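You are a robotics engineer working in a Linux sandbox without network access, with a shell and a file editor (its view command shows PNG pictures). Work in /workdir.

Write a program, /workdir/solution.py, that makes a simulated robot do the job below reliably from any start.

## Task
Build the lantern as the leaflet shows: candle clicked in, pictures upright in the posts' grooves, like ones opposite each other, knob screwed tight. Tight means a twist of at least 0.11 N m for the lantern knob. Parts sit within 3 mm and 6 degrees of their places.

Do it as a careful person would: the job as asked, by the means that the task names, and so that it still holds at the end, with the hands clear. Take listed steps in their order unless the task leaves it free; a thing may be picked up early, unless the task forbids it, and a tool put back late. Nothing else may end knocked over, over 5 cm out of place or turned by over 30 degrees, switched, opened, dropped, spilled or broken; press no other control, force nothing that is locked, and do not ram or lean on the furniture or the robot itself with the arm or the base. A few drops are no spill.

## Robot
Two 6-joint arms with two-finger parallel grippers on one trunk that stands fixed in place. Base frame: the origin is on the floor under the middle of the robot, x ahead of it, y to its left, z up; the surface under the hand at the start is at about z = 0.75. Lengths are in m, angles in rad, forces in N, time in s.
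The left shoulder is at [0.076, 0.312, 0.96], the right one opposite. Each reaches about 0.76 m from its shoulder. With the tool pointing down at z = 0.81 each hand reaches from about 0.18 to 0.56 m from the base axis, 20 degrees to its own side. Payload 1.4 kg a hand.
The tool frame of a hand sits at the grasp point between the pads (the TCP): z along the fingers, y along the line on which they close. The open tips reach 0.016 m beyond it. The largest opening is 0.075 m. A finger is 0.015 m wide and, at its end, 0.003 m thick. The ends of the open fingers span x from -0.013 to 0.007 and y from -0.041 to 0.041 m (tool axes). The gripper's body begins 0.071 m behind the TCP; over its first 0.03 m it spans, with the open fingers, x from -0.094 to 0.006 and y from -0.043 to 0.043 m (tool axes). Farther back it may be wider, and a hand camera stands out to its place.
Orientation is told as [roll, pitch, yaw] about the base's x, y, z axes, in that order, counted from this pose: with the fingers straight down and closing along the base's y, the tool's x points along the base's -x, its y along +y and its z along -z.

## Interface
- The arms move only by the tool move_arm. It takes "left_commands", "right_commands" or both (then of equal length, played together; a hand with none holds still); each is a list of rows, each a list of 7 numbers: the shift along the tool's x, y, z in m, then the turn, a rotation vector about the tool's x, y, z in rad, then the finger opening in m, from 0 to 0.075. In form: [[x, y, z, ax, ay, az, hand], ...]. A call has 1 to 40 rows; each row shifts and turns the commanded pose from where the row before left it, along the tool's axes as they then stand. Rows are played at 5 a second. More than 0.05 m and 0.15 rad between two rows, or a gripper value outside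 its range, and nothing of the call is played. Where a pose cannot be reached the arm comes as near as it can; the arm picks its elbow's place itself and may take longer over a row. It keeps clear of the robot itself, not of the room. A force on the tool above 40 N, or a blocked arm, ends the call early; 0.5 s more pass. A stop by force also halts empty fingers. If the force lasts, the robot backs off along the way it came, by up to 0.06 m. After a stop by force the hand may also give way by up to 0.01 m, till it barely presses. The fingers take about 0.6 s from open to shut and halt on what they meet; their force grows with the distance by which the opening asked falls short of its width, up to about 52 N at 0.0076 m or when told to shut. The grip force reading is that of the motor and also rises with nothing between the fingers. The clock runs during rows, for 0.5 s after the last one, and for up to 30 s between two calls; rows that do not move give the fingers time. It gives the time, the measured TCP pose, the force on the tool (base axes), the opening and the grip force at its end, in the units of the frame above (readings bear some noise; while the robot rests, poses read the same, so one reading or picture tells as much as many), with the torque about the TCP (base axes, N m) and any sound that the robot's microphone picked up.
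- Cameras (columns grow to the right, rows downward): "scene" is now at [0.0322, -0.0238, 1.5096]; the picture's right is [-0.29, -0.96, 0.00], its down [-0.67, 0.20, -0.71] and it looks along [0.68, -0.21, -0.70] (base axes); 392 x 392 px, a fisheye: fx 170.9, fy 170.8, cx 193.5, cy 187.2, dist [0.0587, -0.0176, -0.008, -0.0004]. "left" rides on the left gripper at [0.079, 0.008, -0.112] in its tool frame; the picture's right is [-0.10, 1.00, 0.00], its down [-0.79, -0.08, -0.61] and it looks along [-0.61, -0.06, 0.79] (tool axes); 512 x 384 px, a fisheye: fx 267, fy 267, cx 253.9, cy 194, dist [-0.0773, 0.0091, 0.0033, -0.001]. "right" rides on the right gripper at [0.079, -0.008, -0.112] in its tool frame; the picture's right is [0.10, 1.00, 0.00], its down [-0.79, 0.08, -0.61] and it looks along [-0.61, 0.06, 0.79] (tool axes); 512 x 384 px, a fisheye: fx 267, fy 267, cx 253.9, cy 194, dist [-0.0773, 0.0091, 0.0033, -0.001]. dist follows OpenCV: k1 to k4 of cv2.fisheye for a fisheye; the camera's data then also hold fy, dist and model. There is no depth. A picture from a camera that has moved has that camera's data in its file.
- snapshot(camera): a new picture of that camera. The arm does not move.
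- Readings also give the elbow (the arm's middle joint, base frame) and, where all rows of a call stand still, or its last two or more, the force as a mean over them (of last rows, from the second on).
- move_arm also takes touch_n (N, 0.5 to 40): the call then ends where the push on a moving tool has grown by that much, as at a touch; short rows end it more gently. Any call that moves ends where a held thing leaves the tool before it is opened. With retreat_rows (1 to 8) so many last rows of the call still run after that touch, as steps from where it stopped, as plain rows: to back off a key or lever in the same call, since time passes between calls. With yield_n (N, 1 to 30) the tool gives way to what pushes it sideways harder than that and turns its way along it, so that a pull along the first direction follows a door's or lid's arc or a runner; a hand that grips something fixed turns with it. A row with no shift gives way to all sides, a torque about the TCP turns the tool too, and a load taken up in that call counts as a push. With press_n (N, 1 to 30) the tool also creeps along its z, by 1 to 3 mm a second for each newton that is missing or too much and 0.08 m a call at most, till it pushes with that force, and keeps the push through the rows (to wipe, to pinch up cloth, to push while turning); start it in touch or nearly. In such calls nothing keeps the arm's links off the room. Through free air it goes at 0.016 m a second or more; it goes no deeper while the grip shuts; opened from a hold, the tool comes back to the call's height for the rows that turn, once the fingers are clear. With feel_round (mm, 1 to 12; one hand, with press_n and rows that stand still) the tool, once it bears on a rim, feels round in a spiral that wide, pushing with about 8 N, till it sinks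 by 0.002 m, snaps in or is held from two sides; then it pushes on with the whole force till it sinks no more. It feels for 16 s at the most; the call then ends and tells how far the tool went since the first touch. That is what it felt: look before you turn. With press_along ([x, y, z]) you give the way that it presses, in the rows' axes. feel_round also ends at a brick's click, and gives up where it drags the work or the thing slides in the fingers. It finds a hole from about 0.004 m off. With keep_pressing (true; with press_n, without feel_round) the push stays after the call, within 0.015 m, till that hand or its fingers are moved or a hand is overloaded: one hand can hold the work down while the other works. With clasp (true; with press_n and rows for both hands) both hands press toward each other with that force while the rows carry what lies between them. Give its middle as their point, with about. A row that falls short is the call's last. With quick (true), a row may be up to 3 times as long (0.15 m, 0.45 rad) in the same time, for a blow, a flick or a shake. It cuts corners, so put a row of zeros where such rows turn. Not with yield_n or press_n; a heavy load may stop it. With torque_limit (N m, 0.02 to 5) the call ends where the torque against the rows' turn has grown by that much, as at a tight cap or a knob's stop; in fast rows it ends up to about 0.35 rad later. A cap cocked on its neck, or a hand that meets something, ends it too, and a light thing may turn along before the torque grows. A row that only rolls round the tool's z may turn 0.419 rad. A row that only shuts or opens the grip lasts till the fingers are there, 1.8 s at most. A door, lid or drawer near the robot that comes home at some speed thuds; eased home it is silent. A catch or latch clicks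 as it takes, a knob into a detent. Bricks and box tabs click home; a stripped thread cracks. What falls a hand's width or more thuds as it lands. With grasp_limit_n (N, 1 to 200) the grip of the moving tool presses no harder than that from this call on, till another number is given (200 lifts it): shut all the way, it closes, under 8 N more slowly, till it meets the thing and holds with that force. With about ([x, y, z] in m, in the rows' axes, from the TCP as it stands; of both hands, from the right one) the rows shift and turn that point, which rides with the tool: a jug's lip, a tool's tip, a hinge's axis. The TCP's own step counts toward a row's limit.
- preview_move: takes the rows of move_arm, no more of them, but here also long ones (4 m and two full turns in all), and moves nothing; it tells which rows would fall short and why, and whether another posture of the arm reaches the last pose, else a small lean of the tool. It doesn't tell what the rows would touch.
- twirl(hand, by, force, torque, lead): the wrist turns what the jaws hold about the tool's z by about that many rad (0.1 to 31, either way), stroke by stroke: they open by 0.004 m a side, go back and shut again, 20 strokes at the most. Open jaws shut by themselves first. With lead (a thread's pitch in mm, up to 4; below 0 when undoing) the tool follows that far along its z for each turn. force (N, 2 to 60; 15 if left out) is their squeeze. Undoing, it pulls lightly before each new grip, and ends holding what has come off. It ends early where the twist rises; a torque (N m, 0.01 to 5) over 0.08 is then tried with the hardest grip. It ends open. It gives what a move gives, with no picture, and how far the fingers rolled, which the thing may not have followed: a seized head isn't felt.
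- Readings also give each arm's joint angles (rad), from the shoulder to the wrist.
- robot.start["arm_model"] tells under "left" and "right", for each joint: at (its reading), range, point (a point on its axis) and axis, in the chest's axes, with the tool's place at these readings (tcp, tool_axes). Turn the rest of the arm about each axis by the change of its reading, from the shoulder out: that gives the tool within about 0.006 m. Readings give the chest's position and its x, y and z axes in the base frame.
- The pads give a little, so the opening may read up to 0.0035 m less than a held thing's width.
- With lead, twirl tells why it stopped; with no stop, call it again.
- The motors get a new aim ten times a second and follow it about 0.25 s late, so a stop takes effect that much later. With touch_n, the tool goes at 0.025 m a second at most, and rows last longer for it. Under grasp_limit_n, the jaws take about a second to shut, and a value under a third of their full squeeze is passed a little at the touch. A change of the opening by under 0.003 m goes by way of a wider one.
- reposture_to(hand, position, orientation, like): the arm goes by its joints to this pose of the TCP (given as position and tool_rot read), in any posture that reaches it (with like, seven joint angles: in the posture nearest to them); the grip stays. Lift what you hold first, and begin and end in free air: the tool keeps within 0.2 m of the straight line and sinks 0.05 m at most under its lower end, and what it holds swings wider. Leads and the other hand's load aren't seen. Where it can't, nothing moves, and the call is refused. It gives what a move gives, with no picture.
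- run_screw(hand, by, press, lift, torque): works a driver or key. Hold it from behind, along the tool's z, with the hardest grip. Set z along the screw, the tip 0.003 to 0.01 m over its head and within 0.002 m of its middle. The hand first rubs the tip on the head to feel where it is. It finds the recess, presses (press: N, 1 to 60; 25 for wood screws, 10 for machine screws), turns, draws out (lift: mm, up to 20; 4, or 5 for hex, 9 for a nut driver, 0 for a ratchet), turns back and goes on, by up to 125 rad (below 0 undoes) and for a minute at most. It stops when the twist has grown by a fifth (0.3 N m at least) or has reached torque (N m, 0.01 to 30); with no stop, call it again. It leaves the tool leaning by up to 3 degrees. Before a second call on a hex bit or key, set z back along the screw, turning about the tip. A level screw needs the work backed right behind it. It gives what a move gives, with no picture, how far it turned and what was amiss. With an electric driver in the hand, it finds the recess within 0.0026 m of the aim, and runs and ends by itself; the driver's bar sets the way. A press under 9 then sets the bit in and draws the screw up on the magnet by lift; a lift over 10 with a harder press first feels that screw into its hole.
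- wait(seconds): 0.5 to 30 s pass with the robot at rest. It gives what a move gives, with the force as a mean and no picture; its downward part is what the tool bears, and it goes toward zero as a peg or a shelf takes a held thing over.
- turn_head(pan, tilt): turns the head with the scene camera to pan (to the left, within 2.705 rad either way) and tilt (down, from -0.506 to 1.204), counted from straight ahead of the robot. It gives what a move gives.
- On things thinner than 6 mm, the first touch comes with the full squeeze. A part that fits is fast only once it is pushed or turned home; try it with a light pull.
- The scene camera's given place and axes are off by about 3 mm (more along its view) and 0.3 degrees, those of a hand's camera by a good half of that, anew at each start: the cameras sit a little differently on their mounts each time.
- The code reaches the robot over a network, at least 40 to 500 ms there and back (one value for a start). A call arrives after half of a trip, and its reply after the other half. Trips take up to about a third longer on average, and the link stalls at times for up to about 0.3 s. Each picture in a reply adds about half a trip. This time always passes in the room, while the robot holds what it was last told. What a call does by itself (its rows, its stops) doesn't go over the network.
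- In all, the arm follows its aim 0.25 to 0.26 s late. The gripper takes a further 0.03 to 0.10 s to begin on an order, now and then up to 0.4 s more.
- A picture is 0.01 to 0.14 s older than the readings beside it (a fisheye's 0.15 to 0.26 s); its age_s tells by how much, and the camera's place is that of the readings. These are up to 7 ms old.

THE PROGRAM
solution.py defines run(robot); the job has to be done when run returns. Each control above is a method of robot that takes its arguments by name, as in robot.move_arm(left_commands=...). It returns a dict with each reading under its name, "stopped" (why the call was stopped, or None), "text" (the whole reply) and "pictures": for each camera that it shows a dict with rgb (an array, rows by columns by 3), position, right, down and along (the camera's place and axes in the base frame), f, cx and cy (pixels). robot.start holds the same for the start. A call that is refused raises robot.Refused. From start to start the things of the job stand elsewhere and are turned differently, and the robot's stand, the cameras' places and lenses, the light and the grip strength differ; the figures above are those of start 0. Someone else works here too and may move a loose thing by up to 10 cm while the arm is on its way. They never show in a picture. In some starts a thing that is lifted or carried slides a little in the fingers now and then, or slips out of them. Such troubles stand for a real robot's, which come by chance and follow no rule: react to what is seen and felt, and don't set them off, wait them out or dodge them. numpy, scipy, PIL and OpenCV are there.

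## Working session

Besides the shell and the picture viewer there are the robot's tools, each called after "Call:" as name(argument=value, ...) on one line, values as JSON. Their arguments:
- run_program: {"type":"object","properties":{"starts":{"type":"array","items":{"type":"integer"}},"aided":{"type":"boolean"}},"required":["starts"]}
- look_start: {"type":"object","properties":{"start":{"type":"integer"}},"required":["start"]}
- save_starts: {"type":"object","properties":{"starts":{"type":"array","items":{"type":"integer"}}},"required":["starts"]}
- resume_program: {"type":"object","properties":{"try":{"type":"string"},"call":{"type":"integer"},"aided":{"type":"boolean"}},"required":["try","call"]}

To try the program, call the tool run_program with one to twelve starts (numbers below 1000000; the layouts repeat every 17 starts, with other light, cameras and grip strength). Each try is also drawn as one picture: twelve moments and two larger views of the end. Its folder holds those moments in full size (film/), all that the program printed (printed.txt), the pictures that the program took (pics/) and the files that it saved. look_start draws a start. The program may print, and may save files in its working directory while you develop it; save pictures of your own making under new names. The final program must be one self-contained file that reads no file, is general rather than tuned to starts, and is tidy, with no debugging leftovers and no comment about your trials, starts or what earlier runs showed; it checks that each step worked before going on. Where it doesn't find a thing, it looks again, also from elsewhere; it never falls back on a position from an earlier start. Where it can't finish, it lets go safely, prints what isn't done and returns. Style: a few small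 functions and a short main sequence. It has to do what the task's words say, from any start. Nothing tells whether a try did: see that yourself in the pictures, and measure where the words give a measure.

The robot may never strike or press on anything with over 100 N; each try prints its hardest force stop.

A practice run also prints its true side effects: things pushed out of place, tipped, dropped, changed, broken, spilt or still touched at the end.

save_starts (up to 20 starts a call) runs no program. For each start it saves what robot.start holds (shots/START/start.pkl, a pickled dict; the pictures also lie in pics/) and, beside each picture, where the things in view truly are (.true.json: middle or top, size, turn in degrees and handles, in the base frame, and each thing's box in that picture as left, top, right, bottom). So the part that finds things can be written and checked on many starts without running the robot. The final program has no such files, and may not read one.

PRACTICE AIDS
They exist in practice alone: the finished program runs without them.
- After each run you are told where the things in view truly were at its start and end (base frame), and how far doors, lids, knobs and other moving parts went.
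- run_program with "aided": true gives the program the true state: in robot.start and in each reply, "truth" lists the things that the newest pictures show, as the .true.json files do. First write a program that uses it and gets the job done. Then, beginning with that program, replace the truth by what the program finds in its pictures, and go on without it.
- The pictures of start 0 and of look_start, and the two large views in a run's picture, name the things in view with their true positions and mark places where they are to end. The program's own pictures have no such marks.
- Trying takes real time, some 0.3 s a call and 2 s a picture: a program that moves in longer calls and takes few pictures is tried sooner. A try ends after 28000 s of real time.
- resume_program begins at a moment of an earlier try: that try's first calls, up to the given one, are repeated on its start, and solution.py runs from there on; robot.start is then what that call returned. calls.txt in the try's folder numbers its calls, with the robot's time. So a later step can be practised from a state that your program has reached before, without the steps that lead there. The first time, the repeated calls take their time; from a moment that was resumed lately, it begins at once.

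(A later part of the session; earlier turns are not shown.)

```bash
cd /workdir; cat src/a_geometry.py src/b_shapes.py src/c_view.py src/d_world.py
```

```text
"""Builds the lantern kit with two arms.

Every part has a block model. The models are fitted to the pictures, and one Kalman filter keeps
the poses of the parts together with the errors of the arms and cameras. Grips and paths are
planned on these models, and every step is checked by a new look.
"""
import collections
import copy
import functools
import itertools

import cv2
import numpy as np
from numpy.linalg import inv, norm
from scipy import ndimage
from scipy.spatial import ConvexHull
from scipy.spatial.transform import Rotation

MM, DEG = 1e-3, np.pi / 180
TABLE = 0.75
OPEN = 0.075
SIDE = {'left': 1, 'right': -1}
RNG = np.random.default_rng(0)


class Failed(Exception):
    """A step did not work."""


# ---------------------------------------------------------------- poses

def turn(axis, angle):
    """Rotation about x, y or z (0, 1, 2) as a 4 x 4 pose."""
    T, i, j = np.eye(4), (axis + 1) % 3, (axis + 2) % 3
    T[i, i] = T[j, j] = np.cos(angle)
    T[j, i], T[i, j] = np.sin(angle), -np.sin(angle)
    return T


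def at(x=0.0, y=0.0, z=0.0, yaw=0.0):
    T = turn(2, yaw)
    T[:3, 3] = x, y, z
    return T


def twist(v):
    """The pose with shift v[:3] and rotation vector v[3:]."""
    T = at(*v[:3])
    T[:3, :3] = cv2.Rodrigues(np.array(v[3:], float))[0]
    return T


def untwist(T):
    return np.r_[T[:3, 3], Rotation.from_matrix(T[:3, :3]).as_rotvec()]


def adjoint(T):
    """Carries a small motion from the axes of T to those that T is given in."""
    A = np.kron(np.eye(2), T[:3, :3])
    A[:3, 3:] = np.cross(T[:3, 3], T[:3, :3].T).T
    return A


def put(T, points):
    return np.asarray(points) @ T[:3, :3].T + T[:3, 3]


def unit(v):
    return v / np.maximum(norm(v, axis=-1, keepdims=True), 1e-12)


def heading(T):
    return np.arctan2(T[1, 0], T[0, 0])


def wrap(angle, period=2 * np.pi):
    return (angle + period / 2) % period - period / 2


def spread(*sigmas):
    """Covariance of a pose from its standard errors in mm (x, y, z) and degrees (about x, y, z)."""
    return np.diag((np.array(sigmas) * np.repeat([MM, DEG], 3)) ** 2)


# ---------------------------------------------------------------- kinematics

DOWN = np.diag([-1.0, 1, -1, 1])
JOINT_LOW = np.array([-2.58, -1.535, 0.45, -1.535, 0.035, -2.059])
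JOINT_HIGH = np.array([3.02, 2.059, 3.054, 1.535, 3.106, 2.059])


def forward(side, q):
    """Tool pose at the joint angles q, with a point on each joint's axis and its direction."""
    links = [(2, -side * q[0], (0.06, 0.3 * side, 0.96), -side), (1, q[1], (0.02, 0, 0), 1),
             (1, q[2] - np.pi / 2, (0, 0, 0.264), 1), (1, q[3] - np.pi / 2, (0.245, 0, 0.06), 1),
             (0, side * (q[4] - np.pi / 2), (0, 0, -0.074), side), (2, side * q[5], (0, 0, 0), side)]
    T, points, axes = np.eye(4), [], []
    for axis, angle, offset, sense in links:
        T = T @ at(*offset) @ turn(axis, angle)
        points.append(T[:3, 3])
        axes.append(sense * T[:3, axis])
    return T @ DOWN @ at(0.044, 0, 0.1663), np.array(points), np.array(axes)


def backward(side, T):
    """Joint angles for a tool pose; out of reach, the elbow comes out straight."""
    wrist = put(T, [-0.044, 0, -0.1663]) - [0.06, 0.3 * side, 0.96]
    azimuth = np.arctan2(wrist[1], wrist[0])
    Q = turn(2, -azimuth) @ T
    pitch, out = np.arctan2(Q[0, 2], -Q[2, 2]), np.arcsin(np.clip(Q[1, 2], -1, 1))
    u, v = norm(wrist[:2]) - 0.02 - 0.074 * np.sin(pitch), wrist[2] + 0.074 * np.cos(pitch)
    upper, fore = 0.264, np.hypot(0.245, 0.06)
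    bend = np.arccos(np.clip((u * u + v * v - upper ** 2 - fore ** 2) / (2 * upper * fore), -1, 1))
    shoulder = np.arctan2(u, v) - np.arctan2(fore * np.sin(bend), upper + fore * np.cos(bend))
    elbow = bend + np.arctan2(0.06, 0.245)
    roll = heading(turn(0, -out) @ turn(1, pitch) @ Q @ DOWN)
    return np.array([-side * azimuth, shoulder, elbow, np.pi - pitch - shoulder - elbow,
                     np.pi / 2 + side * out, side * roll])


def leeway(q):
    """How far the joints are from their ends, the elbow from being nearly straight."""
    return min((q - JOINT_LOW).min(), (JOINT_HIGH - q).min())


def tool(x, y, z, yaw, tilt):
    """Tool pose whose fingers point down, and forward by tilt in the direction yaw."""
    return at(x, y, z, yaw) @ turn(1, -tilt) @ DOWN


# ---------------------------------------------------------------- models of the things (mm)

# colour against the table's: mean and deviation of log red/green, log blue/green and log green
COLOURS = {'brown': ((0.33, -0.12, -1.05), (0.12, 0.09, 0.45)), 'red': ((0.85, -0.2, -1.15), (0.22, 0.16, 0.4)),
           'green': ((-0.45, -0.2, -0.4), (0.18, 0.1, 0.3)), 'brass': ((0.23, -0.8, -0.6), (0.12, 0.28, 0.45)),
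           'yellow': ((0.23, -0.8, -0.3), (0.1, 0.3, 0.35)), 'white': ((0.01, -0.05, 0.45), (0.05, 0.06, 0.17)),
           'paper': ((0.12, -0.11, -0.15), (0.06, 0.07, 0.3)), 'wood': ((0.17, -0.26, -0.03), (0.06, 0.08, 0.3)),
           'orange': ((0.4, -0.5, -0.3), (0.18, 0.22, 0.4)), 'black': ((0.0, 0.05, -1.7), (0.1, 0.12, 0.5))}
SHARP, SOFT, SKIN = range(3)       # kinds of lines: edges that show, lines that don't, lines that show a face's colour
CORNERS = np.array([(1, 1), (-1, 1), (-1, -1), (1, -1)])


def box(length, width=None, x=0, y=0):
    return CORNERS * [length / 2, (width or length) / 2] + [x, y]


def disc(diameter, sides=24):
    angles = np.arange(sides) * 2 * np.pi / sides
    return diameter / 2 * np.c_[np.cos(angles), np.sin(angles)]


def block(colour, outline, z0, z1, top=None, shows='lusft'):
    """A prism or frustum; shows tells what can be made out: lower, upper and side edges, faces, top."""
    A, B = (np.c_[o, np.full(len(o), z)] * MM for o, z in ((outline, z0), (outline if top is None else top, z1)))
    A2, B2 = np.roll(A, -1, 0), np.roll(B, -1, 0)
    faces, up = unit(np.cross(B2 - A, B - A2)), np.tile([0, 0, 1.0], (len(A), 1))
    lines = {'l': (A, A2, faces, -up), 'u': (B, B2, faces, up), 's': (A, B, faces, np.roll(faces, 1, 0)),
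             'f': ((A + B) / 2, (A2 + B2) / 2, faces, faces), 't': (0.7 * B + 0.3 * B.mean(0), 0.7 * B2 + 0.3 * B.mean(0), up, up)}
    edges = [(*line, colour, SOFT if key not in shows else SKIN if key in 'ft' else SHARP)
             for key in lines for line in zip(*lines[key])]
    bounds = np.r_[np.eye(3), -np.eye(3)]
    planes = np.r_[ConvexHull(np.r_[A, B]).equations, np.c_[bounds, -(np.r_[A, B] @ bounds.T).max(0)]]
    return edges, np.unique(planes.round(6), axis=0)


def hole(outline, z):
    A = np.c_[outline, np.full(len(outline), z)] * MM
    return [(a, b, (0, 0, 1), (0, 0, 1), 'black', SHARP) for a, b in zip(A, np.roll(A, -1, 0))], None


class Shape:
    """Convex solids, and points along their edges with the edge's direction and its two faces."""

    def __init__(self, *pieces, step=2 * MM):
        solids = [solid for _, solid in pieces if solid is not None]
        self.planes, self.firsts = np.concatenate(solids), np.cumsum([0] + [len(s) for s in solids[:-1]])
        start, end, face1, face2, colour, kind = map(np.array, zip(*(e for edges, _ in pieces for e in edges)))
        counts = np.maximum(1, np.round(norm(end - start, axis=1) / step - 0.6)).astype(int)
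        i = np.repeat(np.arange(len(counts)), counts)
        share = np.concatenate([np.arange(1, n + 1) / (n + 1) for n in counts])
        self.points = start[i] + share[:, None] * (end - start)[i]
        self.along, self.face1, self.face2 = unit(end - start)[i], face1[i], face2[i]
        self.colour, self.kind = np.array([list(COLOURS).index(c) for c in colour])[i], kind[i]
        bend = (self.face1 * self.face2).sum(1)
        self.crease = (bend < 0.8) | (bend > 0.99999)
        self.middle = (self.points.min(0) + self.points.max(0)) / 2
        self.radius = norm(self.points - self.middle, axis=1).max()

    def grown(self, margin):
        shape = copy.copy(self)
        shape.planes, shape.radius = self.planes - [0, 0, 0, margin], self.radius + margin
        return shape

    def distance(self, points):
        """Roughly how far each point lies outside (below 0: inside)."""
        return np.maximum.reduceat(self.planes[:, :3] @ points.T + self.planes[:, 3:], self.firsts).min(0)

    def hides(self, eye, points, margin):
        """Which lines of sight pass through one of the solids, grown by the margin."""
        rate = self.planes[:, :3] @ (points - eye).T + 1e-12
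        cut = (margin - self.planes @ np.r_[eye, 1])[:, None] / rate
        leaves = np.minimum.reduceat(np.where(rate > 0, cut, 1), self.firsts)
        enters = np.maximum.reduceat(np.where(rate < 0, cut, 0), self.firsts)
        return (np.minimum(leaves, 1) > np.maximum(enters, 0)).any(0)


def roof(width, eave, collar, z0, z1):
    return Shape(block('green', box(width), 0, eave, shows='lu'), block('green', box(width), eave, 0.6 * z0, box(collar), 'f'),
                 block('red', box(collar), z0, z1), hole(box(14.6), z1))


@functools.lru_cache(None)
def hand_shape(opening):
    """Fingers, body, wrist and camera in the tool's axes, at an opening in mm."""
    levels = [(-69, 8, -94, 22), (-55, 10, -75, 21), (-30, 7.5, -36, 13.6), (-5, 5, -21.4, 8), (15.5, 6.5, -5.5, 3)]
    pieces = [block('black', box(100, 86, -44), -101, -71), block('black', box(75, 75, -44), -200, -101),
              block('black', box(46, 50, 90), -155, -118)]
    for sign in (1, -1):
        rings = [(box(near - far, thick, (near + far) / 2, sign * (opening + thick) / 2), z) for z, near, far, thick in levels]
        pieces += [block('black', a, z0, z1, b) for (a, z0), (b, z1) in zip(rings, rings[1:])]
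    return Shape(*pieces, step=5 * MM)


PITCH = 46.1
POST_SECTION = np.array([(8, 8), (2, 8), (2, 4), (-2, 4), (-2, 8), (-8, 8), (-8, -8), (8, -8), (8, -2), (4, -2), (4, 2), (8, 2)])
SHAPES = {
    'base': Shape(block('brown', box(132), 0, 8), block('brown', box(120), 8, 21), block('brass', disc(41), 21, 30, shows='lus'),
                  hole(disc(36.8), 30), *(hole(box(7.6) + PITCH * c, 21) for c in CORNERS)),
    'candle': Shape(block('white', disc(34), 0, 33, shows='lust'), block('orange', disc(9, 8), 39, 52, disc(3, 8), 'sf')),
    'post': Shape(block('red', POST_SECTION, 11.3, 112, shows='lusf'), block('red', box(6.8), 0, 11.3, shows='s'),
                  block('red', box(6.8), 112, 121.3, shows='s'), block('red', box(6.8), 121.3, 123, box(5.5), 'u')),
    'blossom panel': Shape(block('paper', box(83, 3), 0, 100, shows='lusf')),
    'fish panel': Shape(block('yellow', box(83, 3), 0, 100, shows='lusf')),
    'top frame': Shape(block('brown', box(116), 0, 11), block('brown', box(13.6), 11, 75, shows='lusf'),
                       block('brass', disc(4.5, 12), 75, 89, shows='lus'),
                       *(hole(box(size) + pitch * c, 11) for size, pitch in ((7.6, PITCH), (25, 21.6)) for c in CORNERS)),
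    'large roof': roof(146, 2, 34, 22, 36),
    'small roof': roof(94, 1, 26, 18, 30),
    'knob': Shape(block('brass', disc(20), 0, 14, shows='lsf'), block('brass', disc(20), 14, 22, disc(28), 'sf'),
                  block('brass', disc(28), 22, 30, disc(25), 'usf'), block('brass', disc(25), 30, 38, disc(8), 'usf')),
    'rack': Shape(block('wood', box(280, 230), 0, 4, shows='ut'), block('wood', box(205, 39, -22, -85), 4, 20, shows='lus'),
                  *(block('wood', box(14, 68, 52 * i - 102, 40), 4, 20, shows='') for i in range(4)), step=5 * MM),
    'leaflet': Shape(block('white', box(120, 410, 260, -275), 0, 250, box(10, 410, 300, -275)), step=20 * MM),
    'robot': Shape(block('black', box(400, 1000, -45), 700, 890), block('black', box(100, 100, -60), 890, 1400),
                   block('black', box(900, 2000, 580), 700, 750),
                   *(block('black', disc(130, 8) + [60, y], 890, 1020) for y in (300, -300)), step=50 * MM),
}


# ---------------------------------------------------------------- pictures

def lookup(image, uv):
    flat = uv.reshape(len(uv), -1, 2).astype(np.float32)
    values = cv2.remap(image, flat, None, cv2.INTER_LINEAR, borderMode=cv2.BORDER_REPLICATE)
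    return values.reshape(uv.shape[:-1] + image.shape[2:])


def picture_pose(picture):
    U, _, V = np.linalg.svd(np.c_[picture['right'], picture['down'], picture['along']])
    T = at(*picture['position'])
    T[:3, :3] = U @ V
    return T


def project(picture, points):
    """Pixels of points given in the axes of a fisheye camera."""
    radius = np.maximum(np.hypot(points[..., 0], points[..., 1]), 1e-9)
    angle = np.minimum(np.arctan2(radius, points[..., 2]), 1.5)
    bent = angle * np.polyval(np.r_[picture['dist'][::-1], 1], angle ** 2)
    return points[..., :2] * (bent / radius)[..., None] * [picture['f'], picture['fy']] + [picture['cx'], picture['cy']]


def usable(picture, uv):
    """Which pixels show the room, rather than the lens's rim or the gripper's own body."""
    height, width = picture['rgb'].shape[:2]
    u, v = np.moveaxis(uv, -1, 0)
    inside = (u > 3) & (u < width - 4) & (v > 3) & (v < height - 4) & (np.hypot(u - picture['cx'], v - picture['cy']) < 260)
    return inside & ((width == height) | (v < 260) | (u < 90) | (u > 425))


def table_grid(z=TABLE, step=5 * MM):
    return np.stack(np.meshgrid(np.arange(0.15, 0.8, step), np.arange(-0.7, 0.6, step), [z], indexing='ij'), -1)[:, :, 0]


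def table_colour(picture):
    """The colour in which this camera shows the grey table."""
    uv = project(picture, put(inv(picture_pose(picture)), table_grid()[30:100].reshape(-1, 3)))
    colours = lookup(cv2.blur(picture['rgb'].astype(np.float32), (3, 3)), uv[usable(picture, uv)]) + 1
    colours = colours[colours[:, 1] > 0.6 * np.median(colours[:, 1])]
    tints, tint = np.log(colours / colours[:, 1:2]), np.array([0.07, 0, -0.1])
    for width in (0.15, 0.1, 0.06, 0.06):
        alike = np.abs(tints - tint).max(1) < width
        tint = np.median(tints[alike], axis=0)
    return np.median(colours[alike], axis=0).astype(np.float32)


class View:
    """A picture made ready for matching: its logarithm and how like each colour its pixels are."""

    def __init__(self, picture, camera):
        self.picture, self.camera, self.blurred = picture, camera, {}
        self.image = cv2.GaussianBlur(picture['rgb'].astype(np.float32), (0, 0), 0.6) / camera.grey
        self.log = np.log(self.image + 0.04)
        red, green, blue = np.moveaxis(self.log, -1, 0)
        tone = np.dstack([red - green, blue - green, green])
        self.likeness = np.float32([np.exp(-0.25 * (((tone - mean) / sd) ** 2).sum(2)) for mean, sd in COLOURS.values()])

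    def match(self, edges, uv, blur):
        """Per edge point at the pixels uv: is there an edge, with the thing's colour on its inner side?"""
        if blur not in self.blurred:
            stack = self.likeness.reshape(-1, self.log.shape[1])
            self.blurred[blur] = [cv2.GaussianBlur(m, (0, 0), 0.6 * blur) for m in (self.log, stack)]
        log, likeness = self.blurred[blur]
        outer, inner = uv + blur * edges['normal'], uv - blur * edges['normal']
        step = norm(lookup(log, outer) - lookup(log, inner), axis=-1)
        page = np.outer(edges['colour'], [0, len(log)])
        contrast = lookup(likeness, inner + page) - lookup(likeness, outer + page)
        return step / (step + 0.2) + contrast * edges['outline']

    def search(self, edges, cov):
        """The change of state, among those that cov allows, that lays the edges best on the picture."""
        edges = {key: value[::1 + len(value) // 200] for key, value in edges.items()}
        values, vectors = np.linalg.eigh(cov)
        root = vectors * np.sqrt(values.clip(0))
        motion = (edges['rates'] @ root).reshape(-1, len(cov))
        _, sizes, modes = np.linalg.svd(motion / np.sqrt(len(edges['uv'])), full_matrices=False)
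        sizes, modes = sizes[:12], modes[:12]
        tries = np.r_[np.zeros((1, len(sizes))), 1.3 * RNG.normal(size=(1200 if sizes[0] > 3 else 200, len(sizes)))]
        for blur in [b for b in (8, 5, 3, 2) if b < sizes[0] / 2] + [1.4, 1, 1]:
            uv = edges['uv'] + (tries @ modes @ motion.T).reshape(len(tries), -1, 2)
            score = self.match(edges, uv, blur).mean(1) - 0.004 * (tries ** 2).sum(1)
            best = tries[np.argsort(-score)[:20]]
            jitter = RNG.normal(size=(280, len(sizes))) / np.hypot(2, 2 * sizes / blur)
            tries = np.r_[best, np.repeat(best, 14, axis=0) + jitter]
        return root @ modes.T @ best[0]

    def offsets(self, edges, reach):
        """How far along its normal each edge point is from an edge in the picture, and how plain that is."""
        steps, normal = np.arange(-reach - 1, reach + 1.1, 0.5), edges['normal'][:, None]
        line = edges['uv'][:, None] + steps[:, None] * normal
        profile = np.mean([lookup(self.image, line + k * normal[..., ::-1] * [1, -1]) for k in (-1, 0, 1)], axis=0)
        slope = norm(profile[:, 2:] - profile[:, :-2], axis=2)
        before, here, after = slope[:, :-2], slope[:, 1:-1], slope[:, 2:]
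        plain = here / (here + 0.15 * profile[:, 2:-2].mean(2) + 0.025) * ((here > before) & (here >= after))
        pick = np.arange(len(line)), (plain * np.exp(-(steps[2:-2] / reach) ** 2)).argmax(1)
        fraction = 0.25 * (before - after) / np.minimum(before - 2 * here + after, -1e-6)
        return (steps[2:-2] + fraction.clip(-0.5, 0.5))[pick], plain[pick]


# ---------------------------------------------------------------- the filter

class Node:
    """A thing with a pose in its parent's axes. Its entries in the filter are small changes of that pose."""
    size = 6

    def __init__(self, world, name, parent=None):
        self.world, self.name, self.parent, self.local = world, name, parent, np.eye(4)
        self.shape, self.errors = SHAPES.get(name), np.zeros(self.size - 6)
        self.known = self.sighted = False
        self.slot = np.arange(self.size) + len(world.cov)
        world.cov = np.pad(world.cov, (0, self.size))
        world.nodes.append(self)

    @property
    def pose(self):
        return self.local if self.parent is None else self.parent.pose @ self.local

    def rates(self):
        """How the pose moves, in the base frame, with each entry of the filter."""
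        J = np.zeros((6, len(self.world.cov))) if self.parent is None else self.parent.rates()
        J[:, self.slot[:6]] += adjoint(self.pose)
        return J

    def set(self, parent, local, cov):
        self.parent, self.local, self.known = parent, local, True
        self.world.cov[self.slot[:6]] = self.world.cov[:, self.slot[:6]] = 0
        self.loosen(cov)

    def loosen(self, cov):
        self.world.cov[np.ix_(self.slot[:6], self.slot[:6])] += cov

    def family(self):
        return [self] + [m for n in self.world.nodes if n.parent is self and n.known for m in n.family()]


class World:
    def __init__(self):
        self.nodes, self.cov, self.trial, self.edge = [], np.zeros((0, 0)), [], 0.0

    def things(self):
        return [n for n in self.nodes if n.shape and n.known and (n.parent is None or n.parent.known)]

    def state(self):
        return [(n.local, n.errors) for n in self.nodes]

    def move_to(self, state, change):
        for n, (local, errors) in zip(self.nodes, state):
            n.local, n.errors = local @ twist(change[n.slot[:6]]), errors + change[n.slot[6:]]

    def edges(self, view, node):
        """The node's edge points that show in the view, and how their pixels move with the filter's entries."""
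        shape, camera = node.shape, view.camera
        T = inv(camera.pose) @ node.pose
        sight = inv(T)[:3, 3] - shape.points
        front1, front2 = (sight * shape.face1).sum(1) > 0, (sight * shape.face2).sum(1) > 0
        shows = (shape.kind == SHARP) & ((front1 != front2) | (front1 & shape.crease))
        i = np.flatnonzero(shows & usable(view.picture, project(view.picture, put(T, shape.points))))
        i = i[~hidden(camera.pose, put(node.pose, shape.points[i]), self.things())]
        points = shape.points[i]
        uv = project(view.picture, put(T, points))
        slopes = np.stack([project(view.picture, put(T, points + 1e-5 * e)) - uv for e in np.eye(3)], -1) / 1e-5
        normal = unit(np.einsum('nij,nj->ni', slopes, shape.along[i]))[:, ::-1] * [1, -1]
        outward = np.einsum('ni,nij,nj->n', normal, slopes, shape.face1[i] + shape.face2[i])
        rates = np.concatenate([slopes, np.cross(points[:, None], slopes)], -1)
        return dict(uv=uv, share=np.full(len(i), 1 / max(1, shows.sum())), normal=normal * np.where(outward < 0, -1, 1)[:, None], colour=shape.colour[i],
                    outline=(front1 != front2)[i],
                    rates=rates @ adjoint(inv(node.pose)) @ (node.rates() - camera.rates()))

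    def tone(self, view, node):
        """From 0 to 1: do those faces of the node that show have their colours?"""
        shape, T = node.shape, inv(view.camera.pose) @ node.pose
        front = (unit(inv(T)[:3, 3] - shape.points) * shape.face1).sum(1) > 0.2
        i = np.flatnonzero((shape.kind == SKIN) & front & usable(view.picture, project(view.picture, put(T, shape.points))))
        i = i[~hidden(view.camera.pose, put(node.pose, shape.points[i]), self.things())]
        uv, colours = project(view.picture, put(T, shape.points[i])), shape.colour[i]
        tones = [lookup(view.likeness[c], uv[colours == c]).mean() for c in np.unique(colours)
                 if np.ptp(uv[colours == c], axis=0).max() > 2.5]
        return np.sqrt(min([0.2, *tones]) / 0.2)

    def fit(self, view, nodes, needed=np.inf, share=0.15):
        """Fits the nodes to the view and tells how well they match, or None if less than share of them
        shows. A match of at least needed goes into the filter."""
        def all_edges():
            parts = [self.edges(view, node) for node in nodes]
            return {key: np.concatenate([p[key] for p in parts]) for key in parts[0]}

        state, edges = self.state(), all_edges()
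        self.trial = state
        if edges['share'].sum() < share * len(nodes):
            return None
        change, score = view.search(edges, self.cov), 0
        for reach in (3, 2, 2, None):
            self.move_to(state, change)
            edges = all_edges()
            if edges['share'].sum() < share * len(nodes):
                break
            if reach is None:
                score = view.match(edges, edges['uv'][None], 1).mean() * np.mean([n.sighted or self.tone(view, n) for n in nodes])
                break
            offsets, plain = view.offsets(edges, reach)
            weights = plain ** 2 / (1 + (4 * offsets / reach) ** 2)
            weights *= 4 / (1 + weights.sum() / 40)
            A = np.einsum('ni,nij->nj', edges['normal'], edges['rates'])
            cov = self.cov @ inv(np.eye(len(self.cov)) + (A.T * weights) @ A @ self.cov)
            change = cov @ (A.T * weights) @ (offsets + A @ change)
        self.trial = self.state()
        if score >= needed:
            self.cov = (cov + cov.T) / 2
        else:
            self.move_to(state, 0 * change)
        return score

    def spots(self, view, node, count):
        """Places on the table where the view shows patches of the node's colours, in their sizes."""
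        others = [t for t in self.things() if t not in node.family() and t.name != 'rack']
        skin, merit = (node.shape.kind == SKIN) & (norm(node.shape.points[:, :2], axis=1) > 6 * MM), 1
        for colour in np.unique(node.shape.colour[skin]):
            points = node.shape.points[node.shape.colour == colour]
            grid = table_grid(TABLE + 2 * MM + np.median(node.shape.points[skin & (node.shape.colour == colour), 2]))
            uv = project(view.picture, put(inv(view.camera.pose), grid))
            taken = hidden(view.camera.pose, grid.reshape(-1, 3), others, 5 * MM).reshape(uv.shape[:2])
            likeness = lookup(view.likeness[colour], uv) * (usable(view.picture, uv) & ~taken & (grid[..., 0] > self.edge))
            radius = np.ptp(points[:, 0]) / 2 / (5 * MM)
            span = np.arange(-int(1.5 * radius + 4), int(1.5 * radius + 4) + 1)
            out = np.hypot(span[:, None], span)
            patch, ring = out < radius, np.abs(out - 1.5 * radius - 2) < 1.5
            around = cv2.dilate(likeness, np.uint8(ring)) if radius < 4 else cv2.filter2D(likeness, -1, ring / ring.sum())
            merit = merit * (cv2.filter2D(likeness, -1, patch / patch.sum()) + 0.01) * (1 - around)
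        peaks = merit == ndimage.maximum_filter(merit, 9)
        return grid[peaks][np.argsort(-merit[peaks])[:count], :2]


def gap(bodies, obstacles, least=0.03):
    """The least distance between the bodies and the obstacles (shapes with poses), up to least."""
    for (shape, T), (other, U) in itertools.product(bodies, obstacles):
        V = inv(U) @ T
        if other.distance(put(V, shape.middle[None]))[0] < shape.radius + least:
            least = min(least, other.distance(put(V, shape.points[::3])).min(), shape.distance(put(inv(V), other.points[::3])).min())
    return least


def hidden(camera, points, things, margin=-0.2 * MM):
    """Which points the things hide from a camera at this pose."""
    lost, eye = np.zeros(len(points), bool), camera[:3, 3]
    rays, ranges = unit(points - eye), norm(points - eye, axis=1)
    for thing in (t for t in things if t.name != 'robot'):
        T, radius = thing.pose, thing.shape.radius + margin
        middle = put(T, thing.shape.middle) - eye
        depth = rays @ middle
        near = ~lost & (middle @ middle - depth ** 2 < radius ** 2) & (depth - radius < ranges)
        if near.any():
            T = inv(T)
            lost[near] = thing.shape.hides(put(T, eye), put(T, points[near]), margin + 2 * MM * (thing.name in SIDE))
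    return lost
```

```bash
cd /workdir; cat src/e_arm.py src/f_bench.py
```

```text
# ---------------------------------------------------------------- the arms

BAND = np.array([6, 17, 12, 12, 11, 11]) * 1e-3      # friction holds a joint this far from its aim (rad)
STIFFNESS = np.array([80, 80, 80, 10, 10, 10.0])     # N m per rad
SLACK = spread(0.7, 0.7, 0.7, 0.25, 0.25, 0.25)


class Arm(Node):
    """An arm's true tool pose: its readings, with joint offsets, sag and a shift that the filter learns."""
    size = 21

    def __init__(self, world, robot, name):
        super().__init__(world, name)
        self.robot, self.side, self.q = robot, SIDE[name], np.zeros(6)
        self.set(None, np.eye(4), SLACK)
        self.errors[6:12] = 0, 0.001, 0.001, 0.012, 0.012, 0
        sigmas = np.r_[np.array([0.7, 1, 1.5, 2.5, 2.5, 2.5]) * DEG, 0, 0.002, 0.003, 0.006, 0.006, 0.003, 0.01, 0.004, 0.005]
        world.cov[self.slot[6:], self.slot[6:]] = sigmas ** 2
        self.camera = Node(world, name + ' camera')
        mount = at(0.079, 0.0077 * self.side, -0.1122, (90 + 5.6 * self.side) * DEG) @ turn(0, -37.73 * DEG)
        self.camera.set(self, mount, spread(1.2, 1.2, 1.2, 0.2, 0.2, 0.2))
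        picture = robot.start['pictures'][name]
        self.camera.grey = table_colour(picture)
        self.read(robot.start)
        self.camera_to_tool = inv(picture_pose(picture)) @ forward(self.side, self.q)[0]
        self.aim, self.grip = self.q, OPEN
        self.centre, self.way = np.zeros(6), np.zeros(6)

    def bearing(self, point):
        return np.arctan2(point[1] - 0.3 * self.side, point[0] - 0.06)

    def load(self, q):
        """The torque of the arm's own weight on each joint."""
        T, points, axes = forward(self.side, q)
        centres = np.array([points[1:3].mean(0), points[2:4].mean(0), points[3], points[4], put(T, [-0.03, 0, -0.1])])
        weights = np.outer([1.2, 1.0, 0.4, 0.4, 0.8], [0, 0, -9.8])
        return np.array([np.cross(centres - points[j], weights)[np.clip(j - 1, 0, 4):].sum(0) @ axes[j] for j in range(6)])

    def truly(self, q, load):
        T, points, axes = forward(self.side, q + self.errors[:6] + self.errors[6:12] * load)
        return at(*self.errors[12:]) @ T @ self.local, np.c_[np.cross(points, axes), axes].T

    @property
    def pose(self):
        return self.truly(self.q, self.weight)[0]

    def rates(self):
        J, screws = super().rates(), self.truly(self.q, self.weight)[1]
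        J[:, self.slot[6:]] = np.c_[screws, screws * self.weight, np.eye(6)[:, :3]]
        return J

    def joints_for(self, T):
        """The joint readings at which the tool truly has the pose T."""
        q = backward(self.side, at(*-self.errors[12:]) @ T @ inv(self.local))
        return q - self.errors[:6] - self.errors[6:12] * self.load(q)

    def note(self, reading):
        """Takes a new tool pose from the readings. The play in the joints changes as they move."""
        q = backward(self.side, reading)
        kept, slot = np.exp(-np.abs(q - self.q).max() / 0.1), self.slot[:6]
        self.world.cov[slot] *= kept
        self.world.cov[:, slot] *= kept
        self.loosen((1 - kept ** 2) * SLACK)
        self.local, self.q, self.weight = twist(kept * untwist(self.local)), q, self.load(q)

    def read(self, reply):
        T = at(*reply[self.name + '_position'])
        T[:3, :3] = Rotation.from_euler('xyz', reply[self.name + '_tool_rot']).as_matrix()
        self.note(T @ DOWN)
        self.opening = reply[self.name + '_opening']
        self.shape = hand_shape(round(self.opening / MM))

    def sync(self):
        """Makes the arm's aim known again: it aims at where it stands."""
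        T = forward(self.side, self.q)[0] @ DOWN
        try:
            self.read(self.robot.reposture_to(hand=self.name, position=T[:3, 3].tolist(), like=np.insert(self.q, 2, 0).tolist(),
                                              orientation=Rotation.from_matrix(T[:3, :3]).as_euler('xyz').tolist()))
        except self.robot.Refused:
            pass
        self.aim, self.centre = backward(self.side, T @ DOWN), np.zeros(6)

    def rows(self, aims):
        """Rows of move_arm that take the arm's aim through these joint angles."""
        rows, last = [], self.aim
        for aim in aims:
            step = untwist(inv(forward(self.side, last)[0]) @ forward(self.side, aim)[0])
            count = int(max(norm(step[:3]) / 0.04, norm(step[3:]) / 0.12)) + 1
            poses = [forward(self.side, q)[0] for q in np.linspace(last, aim, count + 1)]
            rows += [[*untwist(inv(a) @ b).tolist(), self.grip] for a, b in zip(poses, poses[1:])]
            last = aim
        return rows

    def play(self, aims, rest=1, **options):
        rows = self.rows(aims) + [[0] * 6 + [self.grip]] * rest
        for first in range(0, len(rows), 40):
            reply = self.robot.move_arm(**{self.name + '_commands': rows[first:first + 40]}, **options)
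            self.read(reply)
            if reply['stopped'] or 'out of reach' in reply['text']:
                self.sync()
                raise Failed(f"the {self.name} arm was stopped: {reply['stopped'] or 'out of reach'}")
        self.aim = aims[-1] if len(aims) else self.aim

    def move(self, path, free=True):
        """Takes the joints through these readings, aiming past each by the friction of its joint."""
        q, aim, aims, moved = self.q, self.aim, [], np.zeros(6, bool)
        for target in path:
            moves = np.abs(target - q) > 2e-3
            self.way, q, moved = np.where(moves, np.sign(target - q), self.way), np.where(moves, target, q), moved | moves
            aims.append(np.where(moved, target + self.centre + self.way * BAND, aim))
        far = np.abs(q - self.q) > 0.04
        self.play(aims)
        if free:
            self.centre = self.centre + 0.4 * far * (path[-1] - self.q)

    def line(self, T, step=8 * MM, free=True):
        """Moves the tool straight to the true pose T."""
        start = self.pose
        shift = untwist(inv(start) @ T)
        count = int(max(norm(shift[:3]), 0.2 * norm(shift[3:])) / step) + 1
        self.move([self.joints_for(start @ twist(shift * k / count)) for k in range(1, count + 1)], free)

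    def settle(self, T, point, tolerance=1 * MM):
        """Brings the point that rides with the tool to where the pose T has it. The joints stick over
        small moves, so each try backs off a little and comes in again from above."""
        for _ in range(4):
            miss = put(self.pose, point) - put(T, point)
            if norm(miss * [1, 1, 0.5]) < tolerance and norm(untwist(inv(T) @ self.pose)[3:]) < tolerance / 0.07:
                return
            q = self.joints_for(T)
            descent = q - self.joints_for(at(z=5 * MM) @ T)
            self.way = np.where(descent < -1e-3, -1, 1)
            run_up, aim = self.way * np.maximum(np.abs(descent), 0.6 * BAND), q + self.centre + self.way * BAND
            back = aim - run_up - 2 * self.way * BAND
            self.play([back, back, aim - run_up, aim - run_up / 2, aim])
            self.centre = self.centre + 0.45 * (q - self.q)

    def press(self, point, *stages, rows=5):
        """Each stage is a pose and a force: the arm aims as far beyond the pose as makes the point
        that rides with the tool push with that force."""
        aims = [self.aim]
        for T, force in stages:
            q = self.joints_for(T)
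            _, points, axes = forward(self.side, q)
            give = np.cross(axes, put(T, point) - points) @ force / STIFFNESS
            aims += list(np.linspace(aims[-1], q + self.centre + give + np.clip(give, -BAND, BAND), rows + 1)[1:])
        self.play(aims[1:])

    def relax(self):
        """Aims at where the arm stands, so that it pushes on nothing."""
        self.play([self.q + self.centre])

    def fingers(self, opening, limit=200):
        self.grip = float(opening)
        self.play([], rest=3, grasp_limit_n=limit)


# ---------------------------------------------------------------- finding things and getting about

# the match at which a thing counts as seen, in the order in which things are fitted to a picture
SEEN = {'base': 0.6, 'large roof': 0.7, 'top frame': 0.6, 'small roof': 0.7, 'post': 0.6, 'rack': 0.5,
        'fish panel': 0.45, 'blossom panel': 0.35, 'knob': 0.6, 'candle': 0.35}
ROUND = ('candle', 'knob')
ELBOW_ROOM = 35 * MM       # the robot keeps its hands this much farther apart than their shapes ask


def strain(q):
    """How awkward a posture is."""
    return np.inf if leeway(q) < 0.03 else 0.15 / (leeway(q) + 0.05) + 0.3 * (q[4] - np.pi / 2) ** 2 + 0.05 * q[5] ** 2


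class Bench(World):
    """The table with the kit on it, the robot at it, and what is known of both."""

    def __init__(self, robot):
        super().__init__()
        self.robot, self.body, self.head, self.leaflet = robot, Node(self, 'robot'), Node(self, 'scene'), Node(self, 'leaflet')
        self.body.known = True
        self.arms = [Arm(self, robot, name) for name in SIDE]
        self.rack, self.base, self.candle, self.frame, self.large, self.small, self.knob = (
            Node(self, name) for name in ('rack', 'base', 'candle', 'top frame', 'large roof', 'small roof', 'knob'))
        self.posts = [Node(self, 'post') for _ in range(4)]
        self.panels = [Node(self, kind + ' panel') for kind in ('blossom', 'fish', 'fish', 'blossom')]

    def other(self, arm):
        return self.arms[arm is self.arms[0]]

    def snapshot(self, camera):
        name = camera.name.split()[0]
        picture = self.robot.snapshot(camera=name)['pictures'][name]
        if camera is self.head:
            camera.local, camera.grey = picture_pose(picture), table_colour(picture)
        else:
            camera.parent.note(picture_pose(picture) @ camera.parent.camera_to_tool)
        return View(picture, camera)

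    def look(self, arm):
        """Fits the things near the arm's camera to a new picture; view.seen tells which were where they should be."""
        view = self.snapshot(arm.camera)
        near = [t for t in self.things() if t.name in SEEN and norm((t.pose - arm.camera.pose)[:3, 3]) < 0.42]
        view.seen = {}
        for thing in sorted(near, key=lambda t: list(SEEN).index(t.name)):
            thing.loosen(spread(0.05, 0.05, 0.05, 0.03, 0.03, 0.03))
            score = self.fit(view, [thing], SEEN[thing.name])
            if score is not None:
                view.seen[thing] = score >= SEEN[thing.name]
                thing.sighted |= view.seen[thing]
        return view

    def candidates(self, view, part):
        """Poses at which the view may show the part, with their match, the best first."""
        before, found = (part.parent, part.local, part.known, self.cov.copy()), []
        wide = max(6, part.shape.radius / MM / 7)
        yaws = [0] if part.name in ROUND else np.arange(12) * 30 * DEG if part is self.rack else np.arange(4) * 22.5 * DEG
        for spot, yaw in itertools.product(self.spots(view, part, 3 if part.name in ROUND else 2), yaws):
            part.set(None, at(*spot, TABLE + 2 * MM, yaw), spread(wide, wide, 2, 0.1, 0.1, 9))
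            score, pose = self.fit(view, part.family(), share=0.4), self.trial[self.nodes.index(part)][0]
            found += [(score, pose)] if score else []
        part.parent, part.local, part.known, self.cov = before
        found.sort(key=lambda f: -f[0])
        return [f for i, f in enumerate(found) if all(norm((f[1] - g[1])[:2, 3]) > 0.03 for g in found[:i])]

    def obstacles(self, arm, without=()):
        return [(t.shape.grown(ELBOW_ROOM) if t in self.arms else t.shape, t.pose)
                for t in self.things() if t not in arm.family() and t not in without]

    def bodies(self, arm, T):
        """The hand and what it holds, with the tool at the pose T."""
        held = [(t.shape, T @ inv(arm.pose) @ t.pose) for t in arm.family()[1:] if t.shape]
        return [(hand_shape(round(max(arm.grip, arm.opening) / MM)), T)] + held

    def travel(self, arm, T):
        """Takes the tool to the pose T by a clear way: ways grow from both ends, by chance, till two can be joined."""
        start, goal, obstacles = arm.q, arm.joints_for(T), self.obstacles(arm)
        if leeway(goal) < 0:
            raise Failed(f'the {arm.name} arm does not reach far enough')

        def room(q):
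            return gap(self.bodies(arm, arm.truly(q, arm.weight)[0]), obstacles, 16 * MM)

        def leg(a, b):
            return np.linspace(a, b, int(np.abs((b - a) * [1, 1, 1, 0.7, 0.6, 0.4]).max() / 0.025) + 2)[1:]

        def clear(a, b):
            return all(room(q) > min(15 * MM, *(g - 1.5 * MM + 0.03 * norm(q - end) for end, g in ends)) for q in RNG.permutation(leg(a, b)))

        ends, ways = [(start, room(start)), (goal, room(goal))], ([[start]], [[goal]])
        for attempt in range(600):
            mine, theirs = ways[attempt % 2], ways[1 - attempt % 2]
            way = mine[int(len(mine) * RNG.random() ** 2)]
            if attempt:
                shift = RNG.normal([0, 0, 0.05], min(0.005 * attempt, 0.06))
                way = way + [arm.joints_for(at(*shift) @ arm.truly(way[-1], arm.weight)[0])]
                if leeway(way[-1]) < 0 or not clear(way[-2], way[-1]):
                    continue
                mine.append(way)
            for other in (theirs[0], theirs[-1]):
                if clear(way[-1], other[-1]):
                    stops = (way + other[::-1])[::-1 if attempt % 2 else 1]
                    return arm.move(np.concatenate([leg(a, b)[::-2][::-1] for a, b in zip(stops, stops[1:])]))
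        raise Failed(f'the {arm.name} arm finds no clear way')

    def park(self, arm):
        arm.grip = arm.grip if len(arm.family()) > 2 else OPEN
        self.travel(arm, tool(0.2, 0.56 * arm.side, 1.0, 1.0 * arm.side, 0.3))

    def viewpoints(self, arm, point, tilt, swing, avoid):
        """Clear tool poses from which the camera sees the point: near it, and about at this tilt and swing."""
        options, obstacles = [], self.obstacles(arm) + list(avoid)
        blinds = [t for t in self.things() if t not in arm.family() and t.shape.distance(put(inv(t.pose), [point]))[0] > 15 * MM]
        for distance, t, s in itertools.product(np.arange(0.19, 0.4, 0.03), np.arange(-10, 51, 10) * DEG, np.arange(-90, 91, 15) * DEG):
            T = tool(0, 0, 0, arm.bearing(point) + s, t)
            T[:3, 3] = point - put(T @ arm.camera.local, distance * np.array([0, -0.29, 0.96]))
            options.append((strain(backward(arm.side, T)) + 12 * distance + 3 * (t - tilt) ** 2 + 3 * (s - swing) ** 2, T))
        for cost, T in sorted(options, key=lambda o: o[0]):
            if (cost < np.inf and T[2, 3] > TABLE + 0.1 and leeway(arm.joints_for(T)) > 0.03
                    and gap([(hand_shape(75), T)], obstacles) >= 0.03 and not hidden(T @ arm.camera.local, point[None], blinds)[0]):
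                yield T

    def face(self, arm, point, tilt=10 * DEG, swing=0.0, avoid=()):
        """Points the arm's camera at the point and looks."""
        arm.grip = OPEN
        for T in itertools.islice(self.viewpoints(arm, np.array(point), tilt, swing, avoid), 0, 12, 3):
            try:
                self.travel(arm, T)
                return self.look(arm)
            except Failed as trouble:
                print(trouble)
        raise Failed(f'the {arm.name} camera finds no place to look from')

    def guesses(self, part):
        """Where to look for a part: where it was, where the head camera may show it, then all over the table."""
        if part.known:
            yield part.pose[:2, 3]
        for arm in self.arms:
            self.park(arm)
        for _, pose in self.candidates(self.snapshot(self.head), part)[:3]:
            yield pose[:2, 3]
        yield from itertools.product((self.edge + 0.3, self.edge + 0.1), (0.3, 0.1, -0.1, -0.3, -0.5))

    def shows(self, part, place, swing):
        """Looks at this place on the table with the nearer hand. If the part isn't there, it is sought in that picture."""
        arm = self.arms[int(place[1] < 0)]
        if norm(self.other(arm).pose[:2, 3] - place) < 0.25:
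            self.park(self.other(arm))
        view = self.face(arm, [*place, TABLE + part.shape.middle[2]], swing=swing * arm.side)
        if not view.seen.get(part):
            self.spot(view, part)
        return view.seen.get(part)

    def spot(self, view, part):
        """Takes the part to be where it matches the view best, if it matches anywhere."""
        before, part.known, part.sighted = heading(part.pose), False, False
        for score, pose in self.candidates(view, part)[:1]:
            if score >= SEEN[part.name]:
                yaw = heading(pose) if part is self.rack else before + wrap(heading(pose) - before, np.pi / 2)
                part.set(None, at(*pose[:2, 3], TABLE + 2 * MM, yaw), spread(6, 6, 2, 0.1, 0.1, 3))

    def locate(self, part):
        """Makes sure with a hand camera where the part is."""
        for place in self.guesses(part):
            if self.shows(part, place, 0) or part.known and self.shows(part, part.pose[:2, 3], -0.6):
                return
            part.known = False
        raise Failed(f'the {part.name} is not to be seen')

    def shade(self, view, part, points):
        """The logarithm of the colour at those of the part's points that show, else nan."""
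        points = put(part.pose, points * MM)
        uv = project(view.picture, put(inv(view.camera.pose), points))
        shows = usable(view.picture, uv) & ~hidden(view.camera.pose, points, self.things())
        return np.where(shows[:, None], lookup(view.log, uv), np.nan)

    def grooves(self, view, post):
        """For each face of the post: how much the view speaks for a dark groove down its middle."""
        for k in range(4):
            face = turn(2, k * np.pi / 2)
            lines = [put(face, [(8.3, y, z) for z in range(25, 105, 2)]) for y in (-5, 0, 5)]
            one, middle, two = (self.shade(view, post, line)[:, 0] for line in lines)
            sight = unit(put(inv(post.pose @ face), view.camera.pose[:3, 3])[:2])
            yield np.nansum((np.minimum(one, two) - middle).clip(-0.1, 0.3) - 0.1) * (sight[0] > 0.6)

    def read_rack(self):
        """Looks which way the posts' grooves face, and which picture each panel bears."""
        arm, dark, blue = self.arms[0], 0, []
        face = np.array([(x, y, z) for x in range(-30, 31, 6) for y in (-1.8, 1.8) for z in range(30, 95, 6)])
        for x, direction in ((-0.06, -30), (0.03, -30), (-0.02, -65)):
            point = put(self.rack.pose, [x, -0.06, 0.07])
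            view = self.face(arm, point, swing=direction * DEG - arm.bearing(point))
            dark += np.array([list(self.grooves(view, post)) for post in self.posts])
            blue.append([self.shade(view, panel, face) @ [0, -1, 1] for panel in self.panels])
        for post, faces in zip(self.posts, dark):
            post.set(self.rack, post.local @ turn(2, np.argmax(faces + np.roll(faces, -1)) * np.pi / 2), spread(1, 1, 0.5, 1, 1, 2))
        for rank, i in enumerate(np.argsort(np.nanmedian(blue, axis=(0, 2)))):
            self.panels[i].name = 'fish panel' if rank < 2 else 'blossom panel'
            self.panels[i].shape = SHAPES[self.panels[i].name]

    def overview(self):
        """Finds the larger things in the head camera's picture, and the near edge of the table."""
        view = self.snapshot(self.head)
        grid = table_grid()[:60, 100:160]
        light = lookup(view.log[..., 1], project(view.picture, put(inv(self.head.pose), grid)))
        self.edge = grid[np.argmax(np.median(np.diff(light, axis=0), axis=1)), 0, 0]
        for i, (post, panel) in enumerate(zip(self.posts, self.panels)):
            post.set(self.rack, at(0.052 * i - 0.100, -0.085, 0.008), spread(0.7, 0.7, 0.5, 1, 1, 2))
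            panel.set(self.rack, at(0.052 * i - 0.102, 0.04, 0.006, np.pi / 2), spread(1.5, 0.7, 0.5, 2, 0.3, 1))
        for part in (self.rack, self.base, self.frame, self.large, self.small, self.knob, self.candle):
            self.spot(view, part)
            self.leaflet.local, self.leaflet.known = at(*self.rack.pose[:2, 3], TABLE), self.rack.known

    def survey(self):
        """Finds all parts: from the head first, then from close by."""
        for arm in self.arms:
            arm.sync()
            self.park(arm)
        self.robot.turn_head(pan=-0.15, tilt=1.0)
        self.overview()
        self.locate(self.base)
        self.face(self.arms[int(self.base.pose[1, 3] >= 0)], self.base.pose[:3, 3])
        self.locate(self.rack)
        self.read_rack()
        for part in (self.frame, self.large, self.small, self.knob, self.candle):
            if not (part.known and part.sighted):
                self.locate(part)
```

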